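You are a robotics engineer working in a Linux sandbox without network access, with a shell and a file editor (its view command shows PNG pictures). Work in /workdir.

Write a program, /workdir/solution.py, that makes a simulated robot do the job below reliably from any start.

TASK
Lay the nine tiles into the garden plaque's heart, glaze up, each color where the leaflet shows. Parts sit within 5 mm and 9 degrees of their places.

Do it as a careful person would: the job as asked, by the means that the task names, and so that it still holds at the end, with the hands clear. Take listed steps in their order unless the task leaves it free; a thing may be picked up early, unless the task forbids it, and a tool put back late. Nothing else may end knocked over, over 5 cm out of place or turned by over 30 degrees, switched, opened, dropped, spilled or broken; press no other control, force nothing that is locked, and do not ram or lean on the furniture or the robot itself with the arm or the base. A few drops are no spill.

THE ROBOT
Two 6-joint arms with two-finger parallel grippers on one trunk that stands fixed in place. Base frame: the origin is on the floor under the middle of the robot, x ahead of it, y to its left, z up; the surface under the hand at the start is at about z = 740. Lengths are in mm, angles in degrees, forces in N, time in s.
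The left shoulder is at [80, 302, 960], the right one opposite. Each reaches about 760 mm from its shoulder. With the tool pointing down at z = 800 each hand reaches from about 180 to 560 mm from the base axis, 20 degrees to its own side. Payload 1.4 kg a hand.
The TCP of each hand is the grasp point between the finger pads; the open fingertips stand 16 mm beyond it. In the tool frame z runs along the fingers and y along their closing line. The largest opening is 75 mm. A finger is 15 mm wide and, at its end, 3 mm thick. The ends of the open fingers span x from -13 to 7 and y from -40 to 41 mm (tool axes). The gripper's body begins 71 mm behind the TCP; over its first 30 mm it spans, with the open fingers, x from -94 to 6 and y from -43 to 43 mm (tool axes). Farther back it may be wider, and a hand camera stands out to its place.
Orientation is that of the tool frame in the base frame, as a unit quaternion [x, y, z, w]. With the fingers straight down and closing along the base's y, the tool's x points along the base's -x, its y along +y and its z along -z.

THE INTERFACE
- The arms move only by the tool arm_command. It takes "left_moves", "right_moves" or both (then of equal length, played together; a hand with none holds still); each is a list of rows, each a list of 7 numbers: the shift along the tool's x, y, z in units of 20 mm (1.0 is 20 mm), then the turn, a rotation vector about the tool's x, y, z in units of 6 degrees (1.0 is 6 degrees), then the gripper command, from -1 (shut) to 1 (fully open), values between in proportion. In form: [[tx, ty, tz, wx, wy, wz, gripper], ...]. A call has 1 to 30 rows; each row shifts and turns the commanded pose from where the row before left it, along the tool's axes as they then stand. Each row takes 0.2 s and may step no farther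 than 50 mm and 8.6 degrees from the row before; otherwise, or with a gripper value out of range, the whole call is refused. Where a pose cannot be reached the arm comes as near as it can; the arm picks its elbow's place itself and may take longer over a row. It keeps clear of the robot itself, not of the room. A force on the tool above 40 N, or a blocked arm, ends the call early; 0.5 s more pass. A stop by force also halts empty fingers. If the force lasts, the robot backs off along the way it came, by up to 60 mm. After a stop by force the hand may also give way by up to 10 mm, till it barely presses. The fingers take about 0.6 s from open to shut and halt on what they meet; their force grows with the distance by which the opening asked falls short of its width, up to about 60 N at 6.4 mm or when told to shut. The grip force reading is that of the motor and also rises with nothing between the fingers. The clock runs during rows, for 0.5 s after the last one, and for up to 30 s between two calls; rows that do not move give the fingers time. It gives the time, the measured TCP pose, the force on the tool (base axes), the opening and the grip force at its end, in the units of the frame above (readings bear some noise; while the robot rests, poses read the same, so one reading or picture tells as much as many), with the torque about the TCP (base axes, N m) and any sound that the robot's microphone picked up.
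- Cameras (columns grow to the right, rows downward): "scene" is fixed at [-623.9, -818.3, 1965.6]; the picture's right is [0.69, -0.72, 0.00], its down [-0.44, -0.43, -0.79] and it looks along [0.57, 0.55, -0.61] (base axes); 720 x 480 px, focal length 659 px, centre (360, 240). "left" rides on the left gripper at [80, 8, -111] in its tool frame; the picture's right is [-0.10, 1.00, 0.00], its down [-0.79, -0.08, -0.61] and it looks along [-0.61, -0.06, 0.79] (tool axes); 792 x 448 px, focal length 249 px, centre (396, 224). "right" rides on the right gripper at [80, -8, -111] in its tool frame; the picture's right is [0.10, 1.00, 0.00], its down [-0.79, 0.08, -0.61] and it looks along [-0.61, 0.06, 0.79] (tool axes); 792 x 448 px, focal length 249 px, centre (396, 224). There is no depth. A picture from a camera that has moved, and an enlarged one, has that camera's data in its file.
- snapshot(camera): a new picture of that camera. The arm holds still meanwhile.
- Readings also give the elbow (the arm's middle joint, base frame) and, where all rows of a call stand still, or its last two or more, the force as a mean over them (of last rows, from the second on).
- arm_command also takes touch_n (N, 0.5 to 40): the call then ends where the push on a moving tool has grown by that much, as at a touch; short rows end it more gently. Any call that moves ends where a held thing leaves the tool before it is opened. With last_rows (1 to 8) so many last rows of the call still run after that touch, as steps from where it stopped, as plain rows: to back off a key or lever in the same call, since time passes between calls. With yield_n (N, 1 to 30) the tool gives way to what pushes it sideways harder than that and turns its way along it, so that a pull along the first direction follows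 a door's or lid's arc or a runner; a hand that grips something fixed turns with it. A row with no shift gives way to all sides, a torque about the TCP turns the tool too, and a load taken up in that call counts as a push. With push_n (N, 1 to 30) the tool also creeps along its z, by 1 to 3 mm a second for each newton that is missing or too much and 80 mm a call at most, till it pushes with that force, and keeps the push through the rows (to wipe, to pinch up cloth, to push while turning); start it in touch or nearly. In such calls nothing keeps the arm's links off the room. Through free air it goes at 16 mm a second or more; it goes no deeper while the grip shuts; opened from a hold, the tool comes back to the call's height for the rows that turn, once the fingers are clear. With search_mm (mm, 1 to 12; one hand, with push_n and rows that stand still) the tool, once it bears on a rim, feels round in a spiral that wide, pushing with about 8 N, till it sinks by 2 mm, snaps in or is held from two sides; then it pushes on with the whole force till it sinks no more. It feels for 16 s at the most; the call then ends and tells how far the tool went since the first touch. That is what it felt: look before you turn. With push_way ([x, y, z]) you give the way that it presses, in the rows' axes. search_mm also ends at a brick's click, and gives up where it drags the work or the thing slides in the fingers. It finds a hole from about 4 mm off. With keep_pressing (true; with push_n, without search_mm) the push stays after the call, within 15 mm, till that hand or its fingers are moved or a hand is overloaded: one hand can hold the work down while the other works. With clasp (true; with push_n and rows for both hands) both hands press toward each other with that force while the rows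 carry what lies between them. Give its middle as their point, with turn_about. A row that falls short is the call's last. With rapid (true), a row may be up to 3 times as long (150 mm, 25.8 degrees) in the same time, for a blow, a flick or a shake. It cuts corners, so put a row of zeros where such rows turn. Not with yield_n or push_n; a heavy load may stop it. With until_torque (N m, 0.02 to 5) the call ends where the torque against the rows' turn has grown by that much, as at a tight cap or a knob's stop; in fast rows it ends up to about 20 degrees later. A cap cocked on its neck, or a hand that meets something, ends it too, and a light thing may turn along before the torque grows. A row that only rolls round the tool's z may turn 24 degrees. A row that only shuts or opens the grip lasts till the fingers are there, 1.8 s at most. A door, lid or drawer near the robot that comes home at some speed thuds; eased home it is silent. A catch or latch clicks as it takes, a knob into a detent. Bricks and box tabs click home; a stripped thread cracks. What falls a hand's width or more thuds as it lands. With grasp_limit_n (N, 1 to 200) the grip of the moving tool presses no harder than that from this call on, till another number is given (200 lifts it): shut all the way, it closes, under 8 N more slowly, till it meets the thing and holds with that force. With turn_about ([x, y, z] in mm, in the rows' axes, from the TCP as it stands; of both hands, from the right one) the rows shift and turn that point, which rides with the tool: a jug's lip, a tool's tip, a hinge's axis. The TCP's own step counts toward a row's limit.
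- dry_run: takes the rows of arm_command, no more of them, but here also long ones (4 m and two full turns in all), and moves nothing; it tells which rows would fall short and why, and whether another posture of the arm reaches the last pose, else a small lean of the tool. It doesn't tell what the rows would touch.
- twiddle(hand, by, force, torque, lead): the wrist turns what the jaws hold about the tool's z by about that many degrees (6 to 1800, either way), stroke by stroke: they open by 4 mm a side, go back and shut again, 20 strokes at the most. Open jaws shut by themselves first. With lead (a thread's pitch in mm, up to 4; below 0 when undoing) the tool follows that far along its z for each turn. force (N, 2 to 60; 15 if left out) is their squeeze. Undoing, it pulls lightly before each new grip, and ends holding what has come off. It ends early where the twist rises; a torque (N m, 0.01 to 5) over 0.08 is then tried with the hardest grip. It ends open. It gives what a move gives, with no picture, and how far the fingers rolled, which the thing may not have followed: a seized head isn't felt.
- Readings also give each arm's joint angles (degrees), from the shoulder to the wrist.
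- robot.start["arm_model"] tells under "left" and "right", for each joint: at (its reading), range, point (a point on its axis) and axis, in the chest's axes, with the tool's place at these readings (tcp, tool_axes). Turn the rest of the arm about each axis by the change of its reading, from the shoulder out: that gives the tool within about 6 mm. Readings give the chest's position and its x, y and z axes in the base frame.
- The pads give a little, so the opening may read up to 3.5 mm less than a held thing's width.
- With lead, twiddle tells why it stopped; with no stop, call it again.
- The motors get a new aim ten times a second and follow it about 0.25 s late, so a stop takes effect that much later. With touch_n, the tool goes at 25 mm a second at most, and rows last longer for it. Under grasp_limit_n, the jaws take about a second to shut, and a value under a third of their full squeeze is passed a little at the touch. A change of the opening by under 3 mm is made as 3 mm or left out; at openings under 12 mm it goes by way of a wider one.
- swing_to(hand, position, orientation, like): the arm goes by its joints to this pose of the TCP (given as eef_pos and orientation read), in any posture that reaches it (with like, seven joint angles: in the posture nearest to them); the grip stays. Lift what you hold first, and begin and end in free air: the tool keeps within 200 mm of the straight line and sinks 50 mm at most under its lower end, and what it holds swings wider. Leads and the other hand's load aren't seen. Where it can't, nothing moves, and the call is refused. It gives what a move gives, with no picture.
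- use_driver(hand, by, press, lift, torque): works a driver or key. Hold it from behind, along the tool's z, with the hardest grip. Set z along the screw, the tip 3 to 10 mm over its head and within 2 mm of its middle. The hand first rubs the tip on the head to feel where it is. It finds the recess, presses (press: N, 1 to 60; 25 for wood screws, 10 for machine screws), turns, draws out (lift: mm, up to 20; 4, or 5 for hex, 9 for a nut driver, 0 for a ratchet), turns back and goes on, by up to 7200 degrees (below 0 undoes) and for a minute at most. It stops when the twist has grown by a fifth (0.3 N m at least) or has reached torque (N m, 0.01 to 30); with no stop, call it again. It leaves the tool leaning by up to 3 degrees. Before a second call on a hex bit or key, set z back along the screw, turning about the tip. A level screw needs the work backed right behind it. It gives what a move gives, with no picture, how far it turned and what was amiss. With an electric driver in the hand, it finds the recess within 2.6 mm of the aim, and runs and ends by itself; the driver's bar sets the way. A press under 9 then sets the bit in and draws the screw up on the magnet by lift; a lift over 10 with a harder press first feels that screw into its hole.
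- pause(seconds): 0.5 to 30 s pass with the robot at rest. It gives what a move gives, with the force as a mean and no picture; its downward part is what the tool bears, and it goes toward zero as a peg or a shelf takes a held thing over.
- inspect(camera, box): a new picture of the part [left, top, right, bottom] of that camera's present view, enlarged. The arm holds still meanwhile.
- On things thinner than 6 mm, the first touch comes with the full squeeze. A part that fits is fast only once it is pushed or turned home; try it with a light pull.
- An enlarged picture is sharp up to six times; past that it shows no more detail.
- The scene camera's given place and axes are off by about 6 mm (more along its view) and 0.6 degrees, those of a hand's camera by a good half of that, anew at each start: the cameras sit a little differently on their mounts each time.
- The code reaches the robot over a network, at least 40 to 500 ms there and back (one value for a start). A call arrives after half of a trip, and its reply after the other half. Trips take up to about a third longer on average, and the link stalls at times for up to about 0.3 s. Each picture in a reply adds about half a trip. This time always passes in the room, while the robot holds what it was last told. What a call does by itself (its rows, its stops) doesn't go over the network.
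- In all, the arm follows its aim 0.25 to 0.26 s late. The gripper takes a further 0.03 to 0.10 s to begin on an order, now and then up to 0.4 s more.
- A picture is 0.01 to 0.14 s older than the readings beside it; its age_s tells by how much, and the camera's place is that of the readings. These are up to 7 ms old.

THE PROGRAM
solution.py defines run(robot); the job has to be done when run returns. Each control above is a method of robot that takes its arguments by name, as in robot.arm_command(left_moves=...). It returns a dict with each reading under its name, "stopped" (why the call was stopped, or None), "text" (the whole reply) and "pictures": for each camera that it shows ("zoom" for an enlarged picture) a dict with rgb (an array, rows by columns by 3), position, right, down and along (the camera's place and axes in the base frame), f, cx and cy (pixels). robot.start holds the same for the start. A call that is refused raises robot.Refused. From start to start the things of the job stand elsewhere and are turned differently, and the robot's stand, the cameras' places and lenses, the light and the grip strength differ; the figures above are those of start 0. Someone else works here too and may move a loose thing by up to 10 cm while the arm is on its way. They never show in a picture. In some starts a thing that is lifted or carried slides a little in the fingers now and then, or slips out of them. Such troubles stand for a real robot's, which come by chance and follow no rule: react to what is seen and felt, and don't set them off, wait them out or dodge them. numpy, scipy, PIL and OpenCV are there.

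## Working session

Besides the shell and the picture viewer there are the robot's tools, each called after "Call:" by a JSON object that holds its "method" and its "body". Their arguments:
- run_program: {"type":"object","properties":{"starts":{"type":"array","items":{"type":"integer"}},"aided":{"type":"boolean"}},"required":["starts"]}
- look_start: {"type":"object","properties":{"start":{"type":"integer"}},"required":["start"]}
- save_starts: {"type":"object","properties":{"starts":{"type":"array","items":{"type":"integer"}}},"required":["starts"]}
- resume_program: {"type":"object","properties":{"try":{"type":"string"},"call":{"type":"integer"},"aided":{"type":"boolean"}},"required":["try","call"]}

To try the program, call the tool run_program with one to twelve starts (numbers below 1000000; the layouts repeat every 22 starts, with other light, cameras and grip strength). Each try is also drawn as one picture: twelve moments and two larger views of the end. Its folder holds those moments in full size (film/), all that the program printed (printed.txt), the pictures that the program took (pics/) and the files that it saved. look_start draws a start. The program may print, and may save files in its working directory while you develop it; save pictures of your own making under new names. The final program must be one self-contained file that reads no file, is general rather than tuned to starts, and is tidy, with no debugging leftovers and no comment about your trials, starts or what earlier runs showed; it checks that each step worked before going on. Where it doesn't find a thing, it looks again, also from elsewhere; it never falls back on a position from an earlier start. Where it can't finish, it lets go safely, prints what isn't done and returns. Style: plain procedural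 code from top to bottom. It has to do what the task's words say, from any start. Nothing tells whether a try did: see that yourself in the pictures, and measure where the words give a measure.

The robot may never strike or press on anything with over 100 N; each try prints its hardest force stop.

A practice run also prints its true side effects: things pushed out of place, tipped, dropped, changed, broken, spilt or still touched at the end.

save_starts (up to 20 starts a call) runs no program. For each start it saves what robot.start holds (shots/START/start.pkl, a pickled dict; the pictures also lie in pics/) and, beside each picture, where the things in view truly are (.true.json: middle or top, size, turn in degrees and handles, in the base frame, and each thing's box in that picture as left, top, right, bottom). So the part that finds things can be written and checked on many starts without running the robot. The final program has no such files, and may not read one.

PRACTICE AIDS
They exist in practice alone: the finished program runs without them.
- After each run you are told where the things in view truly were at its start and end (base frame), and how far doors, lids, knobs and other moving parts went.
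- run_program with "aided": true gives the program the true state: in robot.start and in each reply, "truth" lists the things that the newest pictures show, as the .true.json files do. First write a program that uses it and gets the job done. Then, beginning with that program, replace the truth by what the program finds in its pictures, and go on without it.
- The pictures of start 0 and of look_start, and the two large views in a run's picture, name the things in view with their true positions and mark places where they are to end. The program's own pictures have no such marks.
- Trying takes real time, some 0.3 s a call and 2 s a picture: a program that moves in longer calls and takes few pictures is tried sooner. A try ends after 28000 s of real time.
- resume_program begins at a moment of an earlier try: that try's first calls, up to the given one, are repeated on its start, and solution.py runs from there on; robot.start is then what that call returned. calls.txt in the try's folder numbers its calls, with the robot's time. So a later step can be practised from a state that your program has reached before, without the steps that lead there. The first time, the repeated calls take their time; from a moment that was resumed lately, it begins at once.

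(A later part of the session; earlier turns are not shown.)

```bash
cd /workdir; ls -la . src dev | head -120; wc -l src/*.py; cat src/a_core.py
```

```text
.:
total 120
drwxr-xr-x 10 agent agent  4096 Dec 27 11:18 .
drwxr-xr-x 22 root  root   4096 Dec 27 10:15 ..
drwxr-xr-x  2 agent agent  4096 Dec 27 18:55 __pycache__
drwxr-xr-x  2 agent agent  4096 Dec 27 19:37 dev
drwxr-xr-x  2 agent agent  4096 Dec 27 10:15 pics
drwxr-xr-x 57 agent agent  4096 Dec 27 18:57 runs
drwxr-xr-x 24 agent agent  4096 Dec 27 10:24 shots
-rw-r--r--  1 agent agent 78475 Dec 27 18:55 solution.py
drwxr-xr-x  2 agent agent  4096 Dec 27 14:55 src
drwxr-xr-x  3 agent agent  4096 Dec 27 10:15 start0
drwxr-xr-x  2 agent agent  4096 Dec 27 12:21 tmp

dev:
total 284
drwxr-xr-x  2 agent agent 4096 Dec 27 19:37 .
drwxr-xr-x 10 agent agent 4096 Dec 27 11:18 ..
-rwxr-xr-x  1 agent agent  122 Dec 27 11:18 build.sh
-rw-r--r--  1 agent agent 3592 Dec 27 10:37 cal0.py
-rw-r--r--  1 agent agent 1554 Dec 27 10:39 cal1.py
-rw-r--r--  1 agent agent 1328 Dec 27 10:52 cal2.py
-rw-r--r--  1 agent agent 1862 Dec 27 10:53 cal3.py
-rw-r--r--  1 agent agent  862 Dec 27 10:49 col0.py
-rw-r--r--  1 agent agent 6067 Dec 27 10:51 core.py
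-rw-r--r--  1 agent agent  286 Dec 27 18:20 ed.py
-rw-r--r--  1 agent agent 3744 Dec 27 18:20 harness.py
-rw-r--r--  1 agent agent  891 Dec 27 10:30 kin0.py
-rw-r--r--  1 agent agent 2263 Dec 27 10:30 kin1.py
-rw-r--r--  1 agent agent 2841 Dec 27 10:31 lib0.py
-rw-r--r--  1 agent agent 3482 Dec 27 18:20 load.py
-rw-r--r--  1 agent agent 1805 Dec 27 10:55 mot0.py
-rw-r--r--  1 agent agent  918 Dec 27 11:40 plot.py
-rwxr-xr-x  1 agent agent  229 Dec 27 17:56 seg.sh
-rwxr-xr-x  1 agent agent  364 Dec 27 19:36 sum.sh
-rw-r--r--  1 agent agent  695 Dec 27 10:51 t1.py
-rw-r--r--  1 agent agent  558 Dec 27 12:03 t10.py
-rw-r--r--  1 agent agent  366 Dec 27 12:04 t11.py
-rw-r--r--  1 agent agent 1319 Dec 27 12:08 t12.py
-rw-r--r--  1 agent agent  211 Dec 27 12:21 t13.py
-rw-r--r--  1 agent agent 1585 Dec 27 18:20 t14.py
-rw-r--r--  1 agent agent  695 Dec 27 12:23 t15.py
-rw-r--r--  1 agent agent 1312 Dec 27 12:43 t16.py
-rw-r--r--  1 agent agent  996 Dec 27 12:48 t17.py
-rw-r--r--  1 agent agent 2157 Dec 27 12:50 t18.py
-rw-r--r--  1 agent agent 1635 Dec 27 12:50 t19.py
-rw-r--r--  1 agent agent  505 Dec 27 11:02 t2.py
-rw-r--r--  1 agent agent  360 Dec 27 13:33 t20.py
-rw-r--r--  1 agent agent  371 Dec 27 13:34 t21.py
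-rw-r--r--  1 agent agent  601 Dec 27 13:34 t22.py
-rw-r--r--  1 agent agent  522 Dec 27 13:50 t23.py
-rw-r--r--  1 agent agent  314 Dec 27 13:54 t24.py
-rw-r--r--  1 agent agent 1448 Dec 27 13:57 t25.py
-rw-r--r--  1 agent agent  701 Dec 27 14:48 t26.py
-rw-r--r--  1 agent agent  678 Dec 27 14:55 t27.py
-rw-r--r--  1 agent agent  384 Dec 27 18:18 t28.py
-rw-r--r--  1 agent agent  739 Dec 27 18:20 t29.py
-rw-r--r--  1 agent agent 1629 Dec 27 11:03 t3.py
-rw-r--r--  1 agent agent  523 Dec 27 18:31 t30.py
-rw-r--r--  1 agent agent  751 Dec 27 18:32 t31.py
-rw-r--r--  1 agent agent  916 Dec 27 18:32 t32.py
-rw-r--r--  1 agent agent  746 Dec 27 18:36 t33.py
-rw-r--r--  1 agent agent  680 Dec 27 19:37 t34.py
-rw-r--r--  1 agent agent 1644 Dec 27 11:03 t4.py
-rw-r--r--  1 agent agent  975 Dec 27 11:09 t5.py
-rw-r--r--  1 agent agent 1002 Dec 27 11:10 t6.py
-rw-r--r--  1 agent agent  775 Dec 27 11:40 t7.py
-rw-r--r--  1 agent agent  749 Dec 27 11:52 t8.py
-rw-r--r--  1 agent agent  597 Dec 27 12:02 t9.py
-rw-r--r--  1 agent agent 7736 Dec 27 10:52 vis.py
-rw-r--r--  1 agent agent    1 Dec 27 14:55 x0.py
-rw-r--r--  1 agent agent 2094 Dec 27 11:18 x1.py
-rw-r--r--  1 agent agent 4242 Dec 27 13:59 x10.py
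-rw-r--r--  1 agent agent 1463 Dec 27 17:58 x11.py
-rw-r--r--  1 agent agent 2486 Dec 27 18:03 x12.py
-rw-r--r--  1 agent agent 1387 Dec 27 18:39 x13.py
-rw-r--r--  1 agent agent 2179 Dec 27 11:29 x2.py
-rw-r--r--  1 agent agent 1999 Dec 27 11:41 x3.py
-rw-r--r--  1 agent agent 2471 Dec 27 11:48 x4.py
-rw-r--r--  1 agent agent 2771 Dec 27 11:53 x5.py
-rw-r--r--  1 agent agent 1397 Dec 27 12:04 x6.py
-rw-r--r--  1 agent agent  601 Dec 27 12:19 x7.py
-rw-r--r--  1 agent agent 1317 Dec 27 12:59 x8.py
-rw-r--r--  1 agent agent 2020 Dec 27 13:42 x9.py

src:
total 104
drwxr-xr-x  2 agent agent  4096 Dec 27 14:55 .
drwxr-xr-x 10 agent agent  4096 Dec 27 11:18 ..
-rw-r--r--  1 agent agent 10882 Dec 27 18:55 a_core.py
-rw-r--r--  1 agent agent 10630 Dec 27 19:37 b_vision.py
-rw-r--r--  1 agent agent  5675 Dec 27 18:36 c_find.py
-rw-r--r--  1 agent agent  7859 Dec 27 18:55 d_move.py
-rw-r--r--  1 agent agent  4451 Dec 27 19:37 e_learn.py
-rw-r--r--  1 agent agent  2615 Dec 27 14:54 e_map.py
-rw-r--r--  1 agent agent  5683 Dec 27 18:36 f_watch.py
-rw-r--r--  1 agent agent  4525 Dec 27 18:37 g_survey.py
-rw-r--r--  1 agent agent 10194 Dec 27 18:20 h_plan.py
-rw-r--r--  1 agent agent  7824 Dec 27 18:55 i_work.py
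-rw-r--r--  1 agent agent  4416 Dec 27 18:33 j_main.py
  270 src/a_core.py
  201 src/b_vision.py
  106 src/c_find.py
  181 src/d_move.py
   92 src/e_learn.py
   61 src/e_map.py
  114 src/f_watch.py
   98 src/g_survey.py
  185 src/h_plan.py
  178 src/i_work.py
  109 src/j_main.py
 1595 total
from contextlib import suppress
from types import SimpleNamespace as Record

import cv2
import numpy as np
from scipy.optimize import least_squares, minimize
from scipy.spatial import ConvexHull
from scipy.spatial.distance import cdist
from scipy.spatial.transform import Rotation

TABLE = 740.0
UP = np.array([0.0, 0.0, 1.0])


# ---------------------------------------------------------------- frames

def pose(position=(0, 0, 0), turn=(0, 0, 0)):
    frame = np.eye(4)
    frame[:3, :3] = cv2.Rodrigues(np.radians(np.asarray(turn, float)))[0]
    frame[:3, 3] = position
    return frame


def apply(frame, points):
    return points @ frame[:3, :3].T + frame[:3, 3]


def inverse(frame):
    return np.linalg.inv(frame)


def nudged(frame, step):
    """The frame shifted by step[:3] and turned about its own origin by step[3:], in base axes."""
    moved = pose(turn=step[3:]) @ frame
    moved[:3, 3] = frame[:3, 3] + step[:3]
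    return moved


def shifted(frame, shift):
    return pose(shift) @ frame


def between(a, b):
    """The step that nudges frame a onto frame b."""
    turn = Rotation.from_matrix(b[:3, :3] @ a[:3, :3].T).as_rotvec(degrees=True)
    return np.r_[b[:3, 3] - a[:3, 3], turn]


def direction(angle):
    return np.array([np.cos(np.radians(angle)), np.sin(np.radians(angle)), 0.0])


def bearing(vector):
    return np.degrees(np.arctan2(vector[1], vector[0]))


def tool_pose(position, heading, lean):
    """Fingers down, closing across the heading, their tips leaning out along it."""
    return pose(position, (0, 0, heading)) @ pose(turn=(0, 180 - lean, 0))


# ---------------------------------------------------------------- arm kinematics

SIDE = {"left": 1, "right": -1}
UPPER_ARM, FOREARM, CRANK = 264.0, np.hypot(245, 60), np.arctan2(60, 245)
JOINT_LOW = np.array([-148, -88, 27, -88, 2, -118])
JOINT_HIGH = np.array([173, 118, 160, 88, 178, 118])


def shoulder(hand):
    return np.array([60.0, 300.0 * SIDE[hand], 960.0])


def forward(hand, q):
    s = SIDE[hand]
    frame = pose(shoulder(hand), (0, 0, -s * q[0]))
    for position, turn in (((20, 0, 0), (0, q[1] - 90, 0)), ((UPPER_ARM, 0, 0), (0, q[2], 0)),
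                           ((245, 0, 60), (0, q[3], 0)), ((74, 0, 0), (0, 0, s * (q[4] - 90))),
                           ((166.3, 0, 0), (-s * q[5], 0, 0)), ((0, 0, -44), (0, 90, 0))):
        frame = frame @ pose(position, turn)
    return frame


def backward(hand, tool):
    """Joint angles for a tool pose; out of reach, those of the stretched arm."""
    s = SIDE[hand]
    x, y, z = tool[:3, :3].T
    wrist = tool[:3, 3] - 166.3 * z - 44 * x - shoulder(hand)
    heading = bearing(wrist)
    out, across = direction(heading), direction(heading + 90)
    pitch = np.arctan2(-z[2], z @ out)
    under = -np.sin(pitch) * out - np.cos(pitch) * UP
    reach, height = wrist @ out - 20 - 74 * np.cos(pitch), wrist[2] + 74 * np.sin(pitch)
    bend = np.arccos(np.clip((reach ** 2 + height ** 2 - UPPER_ARM ** 2 - FOREARM ** 2)
                             / (2 * UPPER_ARM * FOREARM), -1, 1))
    raised = np.arctan2(height, reach) + np.arctan2(FOREARM * np.sin(bend), UPPER_ARM + FOREARM * np.cos(bend))
    return np.r_[-s * heading, np.degrees([np.pi / 2 - raised, bend + CRANK, pitch + raised - bend - CRANK,
                                           np.pi / 2 + s * np.arcsin(np.clip(z @ across, -1, 1)),
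                                           -s * np.arctan2(-under @ y, under @ x)])]


def nominal_mount(hand):
    s = SIDE[hand]
    along, right = (v / np.linalg.norm(v) for v in (np.array([-80, -8 * s, 104]), np.array([-0.1 * s, 1, 0])))
    frame = pose((80, 8 * s, -111))
    frame[:3, :3] = np.c_[right, np.cross(along, right), along]
    return frame


def tool_at(arm, q):
    """Where the tool truly is at these joint readings, by the arm's calibration."""
    return nudged(shifted(forward(arm.hand, q + arm.zero), arm.stand), arm.drift)


def joints_at(arm, tool):
    return backward(arm.hand, shifted(nudged(tool, -arm.drift), -arm.stand)) - arm.zero


def strain(arm, tool):
    """How awkward the pose is, near a joint's limit or with the elbow stretched; infinite out of reach."""
    q = joints_at(arm, tool)
    elbow = min(q[2], q[2] + arm.zero[2])
    spare = min((q - JOINT_LOW).min(), (JOINT_HIGH - q).min(), elbow - JOINT_LOW[2])
    return np.inf if spare < 2 else max(0, 16 - spare) / 5 + max(0, 58 - elbow) / 8


# ---------------------------------------------------------------- shapes

UNIT, GROUT, THICK, ROUNDING, FOOT = 54.0, 1.0, 15.0, 0.9, 1.35
RADIUS, RIM, FLOOR, TIP, PLAY = 120.0, 18.0, 12.0, 94.5, 0.35
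PAD, CORNER = np.array([2.0, 0.0, 13.0]), np.array([6.5, 0.0, 15.6])
FINGERTIP = pose(CORNER)


def arc(centre, radius, start, end, step):
    angles = np.radians(np.linspace(start, end, round((end - start) / step) + 1))
    return np.asarray(centre) + radius * np.c_[np.cos(angles), np.sin(angles)]


def sector(centre, start, end):
    return np.vstack([[centre], arc(centre, 1, start, end, 7.5)])


# The leaflet's pattern in its order of laying, in tile units along the heart's straight sides from its tip.
PATTERN = {
    "green": [(1, 0), (2, 0), (2, 1)],
    "blue": [(0, 0), (1, 0), (2, 1), (1, 1)],
    "teal": [(0, 0), (1, 1), (1, 2), (0, 2)],
    "white": [(1, 1), (2, 1), (2, 2), (1, 2)],
    "red": sector((1, 2), 90, 180),
    "pink": sector((1, 2), 0, 90),
    "purple": sector((2, 1), -90, -45),
    "yellow": sector((2, 1), -45, 0),
    "orange": sector((2, 1), 0, 90),
}


def normals_of(outline):
    along = np.roll(outline, -1, 0) - outline
    return np.c_[along[:, 1], -along[:, 0]] / np.linalg.norm(along, axis=1)[:, None]


def inset(outline, by):
    normal = normals_of(outline)
    before = np.roll(normal, 1, 0)
    return outline - by * (normal + before) / (1 + (normal * before).sum(1))[:, None]


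def at_height(outline, z):
    return np.c_[outline, np.full(len(outline), z)]


def prism(outline, low, high):
    return np.vstack([at_height(outline, low), at_height(outline, high)])


def hull_planes(points):
    return np.unique(ConvexHull(points).equations.round(5), axis=0)


def edge_points(a, b, spacing, faces=(UP, UP), needed=0, rounding=0.0):
    """Rows along an edge: point, tangent, its two faces' normals, how many must face the camera, and its radius."""
    a, b = np.asarray(a, float), np.asarray(b, float)
    length = np.linalg.norm(b - a)
    count = max(1, round(length / spacing))
    return [np.r_[a + (b - a) * (k + 0.5) / count, (b - a) / length, faces[0], faces[1], needed, rounding]
            for k in range(count)]


def ring_edges(outline, z, spacing, faces, needed, rounding=0.0):
    return [row for a, b, pair in zip(outline, np.roll(outline, -1, 0), faces)
            for row in edge_points((*a, z), (*b, z), spacing, pair, needed, rounding)]


def wall_edges(outline, low, high, spacing, facing, rounding=0.0):
    """The edges of a prism, or with facing -1 those of a recess."""
    normals = facing * at_height(normals_of(outline), 0)
    return (ring_edges(outline, high, spacing, [(n, UP) for n in normals], 1, rounding)
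            + ring_edges(outline, low, spacing, [(n, -facing * UP) for n in normals], 1 + (facing < 0), rounding))


def outline_points(tile, spacing):
    """Points round the edge of the tile's glaze, and the outward normals there."""
    faces = [(normal, UP) for normal in at_height(normals_of(tile.outline), 0)]
    rows = np.array(ring_edges(tile.outline, THICK / 2, spacing, faces, 0))
    return rows[:, :3], rows[:, 6:9]


def tile_edges(outline):
    """The rounded edges of the glazed body, and those of its bare foot."""
    normals, core = at_height(normals_of(outline), 0), inset(outline, ROUNDING)
    low, high = FOOT + ROUNDING - THICK / 2, THICK / 2 - ROUNDING
    rows = wall_edges(core, low, high, 2.5, 1, ROUNDING)
    rows += ring_edges(inset(outline, 0.8), -THICK / 2, 4, [[0.85 * n - 0.53 * UP] * 2 for n in normals], 1)
    for corner, normal, before in zip(core, normals, np.roll(normals, 1, 0)):
        if normal @ before < 0.9:
            rows += edge_points((*corner, low), (*corner, high), 2.5, (normal, before), 1, ROUNDING)
    return np.array(rows)


def make_tile(name):
    """A tile about its centre of mass; place is where it belongs in the plaque's frame."""
    outline = inset(UNIT * np.array(PATTERN[name], float), GROUT)
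    moments = cv2.moments(outline.astype(np.float32))
    middle = np.array([moments["m10"], moments["m01"]]) / moments["m00"]
    outline = outline - middle
    corners = prism(outline, -THICK / 2, THICK / 2)
    turns = [turn for turn in (0, 90, 180, 270)
             if cdist(apply(pose(turn=(0, 0, turn)), corners), corners).min(1).max() < 0.5]
    return Record(name=name, turns=turns, outline=outline, corners=corners, planes=hull_planes(corners), height=THICK / 2,
                  radius=(moments["m00"] / np.pi) ** 0.5, pose=None, laid=False, lost=True, steps=0, nudges=0,
                  edges=tile_edges(outline),
                  place=pose((*(middle - TIP / 2 ** 0.5), FLOOR + THICK / 2)))


def turned_like(tile, frame, model):
    """Of the frames in which the tile looks the same, the one that is turned most like the model."""
    frames = [frame @ pose(turn=(0, 0, turn)) for turn in tile.turns]
    return max(frames, key=lambda same: same[:3, 0] @ model[:3, 0])


def make_plaque():
    lobe = arc((2, 1), 1, -90, 90, 5)
    heart = inset(UNIT * np.vstack([[(0, 0)], lobe, lobe[-2::-1, ::-1]]), -PLAY) - TIP / 2 ** 0.5
    disc = arc((0, 0), RADIUS, 0, 357, 3)
    return Record(name="plaque", outline=heart, corners=prism(disc[::4], 0, RIM), height=0.0, radius=RADIUS,
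                  planes=hull_planes(prism(disc[::4], 0, FLOOR - 1)), pose=pose(TABLE * UP), lost=False,
                  edges=np.array(wall_edges(heart, FLOOR, RIM, 4, -1) + wall_edges(disc, 0, RIM, 6, 1)))


def make_fingers(width):
    """The fingers' outline as their own camera sees it, in the tool frame."""
    y = width / 2
    lines = np.array([[(6.5, y + 2.65, 14), (6.5, y + 7, -10)], [(4.5, y, 15.6), (-3, y, 15.6)],
                      [(-5, y, 14.8), (-13, y, 6.8)]])
    rows = [row for s in (1, -1) for a, b in lines * (1, s, 1) for row in edge_points(a, b, 0.7)]
    return Record(name="fingers", edges=np.array(rows), pose=np.eye(4))


def hand_hulls(width):
    """Convex pieces that enclose the fingers and the gripper's body, in the tool frame."""
    def ring(s, z, back, thick):
        return [(x, s * (width / 2 + y), z) for x in (back, 7.5) for y in (-0.7, thick)]

    hulls = [ring(s, 16.7, -5, 3.2) + ring(s, -12, -33, 8) for s in (1, -1)]
    hulls += [ring(s, -12, -33, 8) + ring(s, -66, -88, 34) + ring(s, -76, -94, 34) for s in (1, -1)]
    hulls.append([(x, y, z) for x in (-96, 8) for y in (-54, 54) for z in (-62, -125)])
    return [np.array(hull, float) for hull in hulls]
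```

```bash
cd /workdir; cat src/b_vision.py src/c_find.py
```

```text
# ---------------------------------------------------------------- seeing

# Hue, its tolerance, and the least saturation of each glaze.
HUES = {"red": (357, 16, 0.2), "orange": (20, 18, 0.15), "yellow": (47, 18, 0.15), "green": (138, 30, 0.33),
        "teal": (189, 20, 0.2), "blue": (222, 24, 0.2), "purple": (262, 28, 0.15), "pink": (333, 24, 0.08)}
SAME_SHAPE = (("red", "pink", "orange"), ("purple", "yellow"))
ANY_TURN, SLIGHT_TURN = range(0, 360, 6), range(-9, 10, 3)
SEEN, SURE = 0.62, 0.8

# How far a fit may move a thing or a camera, in mm along and degrees about the base axes.
LEVEL = np.array([1, 1, 1e-3, 1e-3, 1e-3, 1])
FREE = np.array([1, 1, 1, 2, 2, 2])
FIXED = np.full(6, 1e-3)
CALIBRATED = np.array([2.5, 2.5, 2.5, 0.4, 0.4, 0.4])


def make_view(picture, camera, tool=None, width=None):
    """A picture with its camera; free marks the pixels that the hand does not cover."""
    view = Record(image=picture["rgb"].astype(np.float32), f=picture["f"], camera=camera, distances=None,
                  centre=np.array([picture["cx"], picture["cy"]]) - 0.5)
    view.free = np.zeros(view.image.shape[:2], np.uint8)
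    view.free[3:-3, 3:-3] = 1
    for hull in hand_hulls(width) if tool is not None else ():
        pixels = project(view, apply(tool, hull))[0]
        cv2.fillConvexPoly(view.free, cv2.convexHull(pixels.round().astype(np.int32)), 0)
    return view


def project(view, points):
    local = (points - view.camera[:3, 3]) @ view.camera[:3, :3]
    depth = np.maximum(local[:, 2], 1.0)
    return view.f * local[:, :2] / depth[:, None] + view.centre, depth


def at_level(view, pixel, z):
    ray = view.camera[:3, :3] @ np.r_[(pixel - view.centre) / view.f, 1]
    return view.camera[:3, 3] + ray * (z - view.camera[2, 3]) / ray[2]


def look_up(image, pixels):
    grid = pixels.clip(-9, 9999).astype(np.float32).reshape(len(pixels), -1, 2)
    return cv2.remap(image, grid, None, cv2.INTER_LINEAR).reshape(pixels.shape[:-1] + image.shape[2:])


def inside(outline, points):
    a, b = outline[None], np.roll(outline, -1, 0)[None]
    x, y = points[:, :1], points[:, 1:2]
    crosses = (a[..., 1] > y) != (b[..., 1] > y)
    at = a[..., 0] + (y - a[..., 1]) * (b[..., 0] - a[..., 0]) / np.where(crosses, b[..., 1] - a[..., 1], 1)
    return (crosses & (x < at)).sum(1) % 2 == 1


def hidden(body, eye, points):
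    """Which of the points the body hides from the eye."""
    back = inverse(body.pose)
    eye, points = apply(back, eye), apply(back, points)
    start = points @ body.planes[:, :3].T + body.planes[:, 3] - 0.3
    rate = (eye - points) @ body.planes[:, :3].T
    t = -start / np.where(np.abs(rate) < 1e-9, 1e-9, rate)
    covered = np.where(rate < 0, t, 0).max(1).clip(0) < np.where(rate >= 0, t, 1).min(1).clip(None, 1)
    if body.name == "plaque":
        low = points[:, 2] < RIM - 1
        rim = points[low] + (eye - points[low]) * ((RIM - points[low, 2]) / (eye[2] - points[low, 2]))[:, None]
        covered[low] = (np.hypot(*rim[:, :2].T) < RADIUS - 1) & ~inside(body.outline, rim)
    return covered


def facing_edges(view, body, frame):
    """The edges that face the camera, rounded ones at the line where they show."""
    rows = body.edges.copy()
    ray = apply(inverse(frame), view.camera[:3, 3]) - rows[:, :3]
    ray /= np.linalg.norm(ray, axis=1)[:, None]
    seen = sum((ray * rows[:, k:k + 3]).sum(1) > 0.03 for k in (6, 9))
    crease, grazed = rows[:, 6:9] + rows[:, 9:12], np.cross(rows[:, 3:6], ray)
    outward = np.where(seen[:, None] == 1, grazed * np.sign((grazed * crease).sum(1))[:, None], crease)
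    rows[:, :3] += rows[:, 13:] * outward / (np.linalg.norm(outward, axis=1)[:, None] + 1e-9)
    return rows[seen >= rows[:, 12]]


def visible_edges(view, body, others):
    rows = facing_edges(view, body, body.pose)
    points = apply(body.pose, rows[:, :3])
    pixels, depth = project(view, points)
    keep = (depth > 20) & (look_up(view.free, pixels) > 0)
    for other in others:
        if other.pose is not None and (other is not body or body.name == "plaque") and keep.any():
            keep[keep] = ~hidden(other, view.camera[:3, 3], points[keep])
    return rows[keep]


def edge_geometry(view, frame, rows):
    """Edge points in space and in the picture, their normals there, and pixels along these per mm of shift."""
    points = apply(frame, rows[:, :3])
    pixels, depth = project(view, points)
    along = project(view, points + 0.5 * rows[:, 3:6] @ frame[:3, :3].T)[0] - pixels
    normal = along[:, ::-1] * (1, -1) / (np.linalg.norm(along, axis=1)[:, None] + 1e-9)
    slope = np.c_[normal * view.f, -(normal * (pixels - view.centre)).sum(1)] / depth[:, None]
    return points, pixels, normal, slope @ view.camera[:3, :3].T


def find_edges(view, pixels, normal, window):
    """Offset along each normal to the likeliest colour step, and how clear that step is."""
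    offsets = np.arange(-np.ceil(window) - 5, np.ceil(window) + 6)
    line = pixels[:, None] + normal[:, None] * offsets[None, :, None]
    along = normal[:, None, ::-1] * (-1, 1)
    profile = sum(look_up(view.image, line + k * along) for k in range(-2, 3)) / 5
    rise = np.linalg.norm(profile[:, 2:] - profile[:, :-2], axis=2) / 2
    rise = rise[:, 3:-3] - 0.8 * np.minimum(rise[:, :-6], rise[:, 6:])
    before, peak, after, offsets = rise[:, :-2], rise[:, 1:-1], rise[:, 2:], offsets[5:-5]
    merit = ((peak >= before) & (peak > after) & (peak > 1.5)) * peak / (np.abs(peak) + 6)
    merit *= np.exp(-2 * (offsets / window) ** 2)
    row, best = np.arange(len(pixels)), merit.argmax(1)
    a, b, c = before[row, best], peak[row, best], after[row, best]
    fine = np.clip(0.5 * (a - c) / np.minimum(a - 2 * b + c, -1e-6), -0.5, 0.5)
    return offsets[best] + fine, (merit[row, best] > 0) * b / (np.abs(b) + 3)


def fit(view, bodies, spreads, camera_spread, others, windows):
    """Move the camera and the bodies onto the picture's edges; spreads say how far each may be off (mm, degrees)."""
    start = [view.camera] + [body.pose for body in bodies]
    prior = 1 / np.concatenate([camera_spread, *spreads]) ** 2
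    for window in windows:
        matches = []
        for k, body in enumerate(bodies):
            rows = visible_edges(view, body, others)
            if len(rows):
                _, pixels, normal, _ = edge_geometry(view, body.pose, rows)
                offset, weight = find_edges(view, pixels, normal, window)
                matches.append((k, rows, pixels + offset[:, None] * normal, weight))
        scale = max(0.6, window / 4)
        for _ in range(3):
            now = [view.camera] + [body.pose for body in bodies]
            stiffness = np.diag(prior)
            pull = prior * np.concatenate([between(a, b) for a, b in zip(now, start)])
            for k, rows, found, weight in matches:
                points, pixels, normal, slope = edge_geometry(view, bodies[k].pose, rows)
                miss = ((found - pixels) * normal).sum(1)
                weight = weight / (1 + (miss / scale) ** 2) ** 2 / (4 * scale ** 2)
                levers = [np.c_[slope, np.radians(np.cross(points - frame[:3, 3], slope))]
                          for frame in (view.camera, bodies[k].pose)]
                jacobian, columns = np.c_[-levers[0], levers[1]], np.r_[0:6, 6 * k + 6:6 * k + 12]
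                stiffness[np.ix_(columns, columns)] += (jacobian.T * weight) @ jacobian
                pull[columns] += jacobian.T @ (weight * miss)
            steps = np.linalg.solve(stiffness, pull).reshape(-1, 6)
            view.camera = nudged(view.camera, steps[0])
            for body, step in zip(bodies, steps[1:]):
                body.pose = nudged(body.pose, step)


def narrowing(view, point, reach):
    """Search windows in pixels that narrow down from reach mm at the point."""
    widest = min(30.0, reach * view.f / project(view, point[None])[1][0])
    return np.geomspace(max(widest, 4), 2, 3 + int(widest > 6) + int(widest > 12))


def support(view, body, others, clear=0.3):
    """The share of the body's visible edges that the picture bears out; less where few are visible."""
    rows = visible_edges(view, body, others)
    if len(rows) == 0:
        return 0.0
    _, pixels, normal, slope = edge_geometry(view, body.pose, rows)
    offset, weight = find_edges(view, pixels, normal, 3)
    good = (np.abs(offset) < np.maximum(1.0, 0.4 * np.linalg.norm(slope, axis=1))) & (weight > clear)
    return good.sum() / max(len(rows), min(45, 0.18 * len(body.edges)))


def edge_distances(view):
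    """For each of twelve directions, every pixel's distance to an edge that faces that way."""
    if view.distances is None:
        smooth = cv2.GaussianBlur(view.image, (0, 0), 0.9)
        gx, gy = cv2.Sobel(smooth, -1, 1, 0), cv2.Sobel(smooth, -1, 0, 1)
        strongest = np.argmax(gx ** 2 + gy ** 2, axis=2)[..., None]
        gx, gy = (np.take_along_axis(g, strongest, 2)[..., 0] for g in (gx, gy))
        edges = cv2.Canny(gx.astype(np.int16), gy.astype(np.int16), 14, 30, L2gradient=True) > 0
        angle = np.degrees(np.arctan2(gy, gx))
        view.distances = [cv2.distanceTransform(np.uint8(~edges | (np.abs((angle - a + 90) % 180 - 90) > 18)),
                                                cv2.DIST_L2, 3) for a in range(0, 180, 15)]
    return view.distances


def slide(view, body, frames, reach, slack):
    """Slide the body's outline in each frame over the picture; gives (score, pixel of its origin, frame), best first."""
    middle = project(view, frames[0][None, :3, 3])[0][0]
    corner = middle.round().astype(int)
    span = int(np.abs(project(view, apply(frames[0], body.edges[:, :3]))[0] - middle).max().clip(0, 300) * 1.5)
    half = span + reach
    cut = np.array([[1.0, 0, half - corner[0]], [0, 1, half - corner[1]]])
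    maps = [cv2.warpAffine(np.where(view.free, np.exp(-(d / slack) ** 2), np.float32(0.3)), cut, (2 * half + 1,) * 2,
                           flags=cv2.INTER_NEAREST, borderValue=0.3) for d in edge_distances(view)]
    found = []
    for frame in frames:
        rows = facing_edges(view, body, frame)
        _, pixels, normal, _ = edge_geometry(view, frame, rows[::1 + len(rows) // 90])
        ways = np.round(bearing(normal.T) / 15).astype(int) % 12
        places = (pixels - corner + span).round().clip(0, 2 * span).astype(int)
        score = sum(maps[way][y:y + 2 * reach + 1, x:x + 2 * reach + 1] for way, (x, y) in zip(ways, places))
        _, best, _, where = cv2.minMaxLoc(score)
        found.append((best / len(ways), project(view, frame[None, :3, 3])[0][0] + where - reach, frame))
    return sorted(found, key=lambda item: -item[0])


def likeness(colours, name):
    """How well RGB colours suit the named thing, from 0 to 1."""
    hue, saturation, value = np.moveaxis(cv2.cvtColor(colours / np.float32(255), cv2.COLOR_RGB2HSV), -1, 0)
    if name == "plaque":
        return np.clip((0.2 - saturation) / 0.08, 0, 1) * (value > 0.3) * (value < 0.85)
    if name == "white":
        return np.clip((0.2 - saturation) / 0.08, 0, 1) * np.clip((value - 0.6) / 0.2, 0, 1)
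    middle, width, palest = HUES[name]
    off = np.abs((hue - middle + 180) % 360 - 180)
    return np.clip(2 - 2 * off / width, 0, 1) * np.clip((saturation - palest) / 0.1, 0, 1) * (value > 0.2)


def likely_spots(view, body, count):
    """Frames on the table where a patch of the body's colour and size stands out, each with its merit."""
    x, y = np.meshgrid(np.arange(150, 870, 4.0), np.arange(-720, 720, 4.0))
    points = np.stack([x, y, np.full(x.shape, TABLE + THICK - 3)], -1)
    pixels, depth = project(view, points.reshape(-1, 3))
    pixels = pixels.reshape(*x.shape, 2)
    seen = (look_up(view.free, pixels) > 0) & (depth.reshape(x.shape) > 20)
    patch = np.float32(likeness(look_up(view.image, pixels), body.name) * seen)
    inner, outer = (cv2.GaussianBlur(patch, (0, 0), body.radius * k / 4) for k in (0.5, 1.3))
    merit = inner - outer
    spots = []
    for _ in range(count):
        _, best, _, (column, row) = cv2.minMaxLoc(merit)
        if best > 0.04:
            spots.append((best, pose((*points[row, column, :2], TABLE + body.height))))
        cv2.circle(merit, (column, row), int(body.radius * 0.4), 0, -1)
    return spots


def colour_match(view, tile):
    """From 0.3 to 1, how well the tile's silhouette has its colour, and not that of a tile of the same shape."""
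    corners = project(view, apply(tile.pose, tile.corners))[0].clip(-2000, 3000)
    mask = cv2.fillConvexPoly(np.zeros_like(view.free), cv2.convexHull(corners.round().astype(np.int32)), 1)
    colours = view.image[mask & view.free > 0]
    if len(colours) == 0:
        return 0.3
    names = next((names for names in SAME_SHAPE if tile.name in names), [tile.name])
    shares = {name: likeness(colours[None, ::1 + len(colours) // 2000], name).mean() for name in names}
    return min(1.0, 0.3 + 2 * shares[tile.name] * (shares[tile.name] == max(shares.values())))


def search(view, body, frame, turns, reach):
    """The frame turned, and slid level by up to reach mm, to where the picture suggests the body; best first."""
    origin = frame[:3, 3]
    scale = view.f / project(view, origin[None])[1][0]
    frames = [nudged(frame, np.r_[0, 0, 0, 0, 0, turn]) for turn in turns]
    slack = max(1.5, turns.step * body.radius * scale / 100)
    found = slide(view, body, frames, int(min(reach * scale, 110)) + 2, slack)
    return [shifted(frame, at_level(view, pixel, origin[2]) - origin) for _, pixel, frame in found]


def best_fit(view, tile, frames, spread, camera_spread, others, windows):
    """Fit the tile from each of the frames; leaves it and the camera at the best fit and gives its support."""
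    given, best = view.camera, (0.0, view.camera, tile.pose)
    for frame in frames:
        view.camera, tile.pose = given, frame
        fit(view, [tile], [spread], camera_spread, others, windows)
        best = max(best, (support(view, tile, others), view.camera, tile.pose), key=lambda item: item[0])
    score, view.camera, tile.pose = best
    return score


def best_camera(view, plaque, cameras, spread, others, windows):
    """Fit the camera to the plaque from each of these poses until one suits; leaves it at the best and gives its support."""
    best = (0.0, view.camera)
    for view.camera in cameras:
        fit(view, [plaque], [FIXED], spread, others, windows)
        best = max(best, (support(view, plaque, others), view.camera), key=lambda item: item[0])
        if best[0] > 0.88:
            break
    score, view.camera = best
    return score


def cameras_near(view, plaque):
    """Poses that the camera may have if it is up to some 15 mm off."""
    given = view.camera
    yield given
    for rise in 0, 5, -5, 10, -10:
        view.camera = raised = shifted(given, rise * UP)
        yield plaque.pose @ inverse(search(view, plaque, plaque.pose, range(0, 1, 2), 15)[0]) @ raised


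def cameras_anywhere(view, plaque):
    """Poses that the camera may have against a plaque that lies anywhere on the table."""
    given = view.camera
    for tilt in (0, 0), (3, 0), (-3, 0), (0, 3), (0, -3), (4, 4), (-4, -4), (4, -4), (-4, 4):
        view.camera = tilted = nudged(given, np.r_[0, 0, 0, tilt, 0])
        spots = [spot for _, spot in likely_spots(view, plaque, 2)] + [plaque.pose] * plaque.lost
        spots = [search(view, plaque, spot, ANY_TURN, 110)[0] for spot in spots]
        for frame in [frame for spot in spots for frame in search(view, plaque, spot, ANY_TURN, 30)[:2]]:
            yield plaque.pose @ inverse(frame) @ tilted


def find_plaque(view, plaque, riders):
    """Search the whole view for the plaque with the tiles that lie in it; gives the support and where it appears."""
    given, laden = view.camera, Record(**vars(plaque))
    for tile in riders:
        glaze = apply(inverse(plaque.pose) @ tile.pose, at_height(inset(tile.outline, 0.5), 0))[:, :2]
        laden.edges = np.vstack([laden.edges, *ring_edges(glaze, FLOOR + THICK + 0.4, 4, [(UP, UP)] * len(glaze), 0)])
    cameras = cameras_anywhere(view, laden)
    score = best_camera(view, laden, cameras, [20, 20, 15, 4, 4, 4], [plaque, *riders], (20, 16, 12, 8, 5, 3, 2))
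    found = given @ inverse(view.camera) @ plaque.pose
    return score, pose((*found[:2, 3], TABLE), (0, 0, bearing(found[:3, 0])))
```

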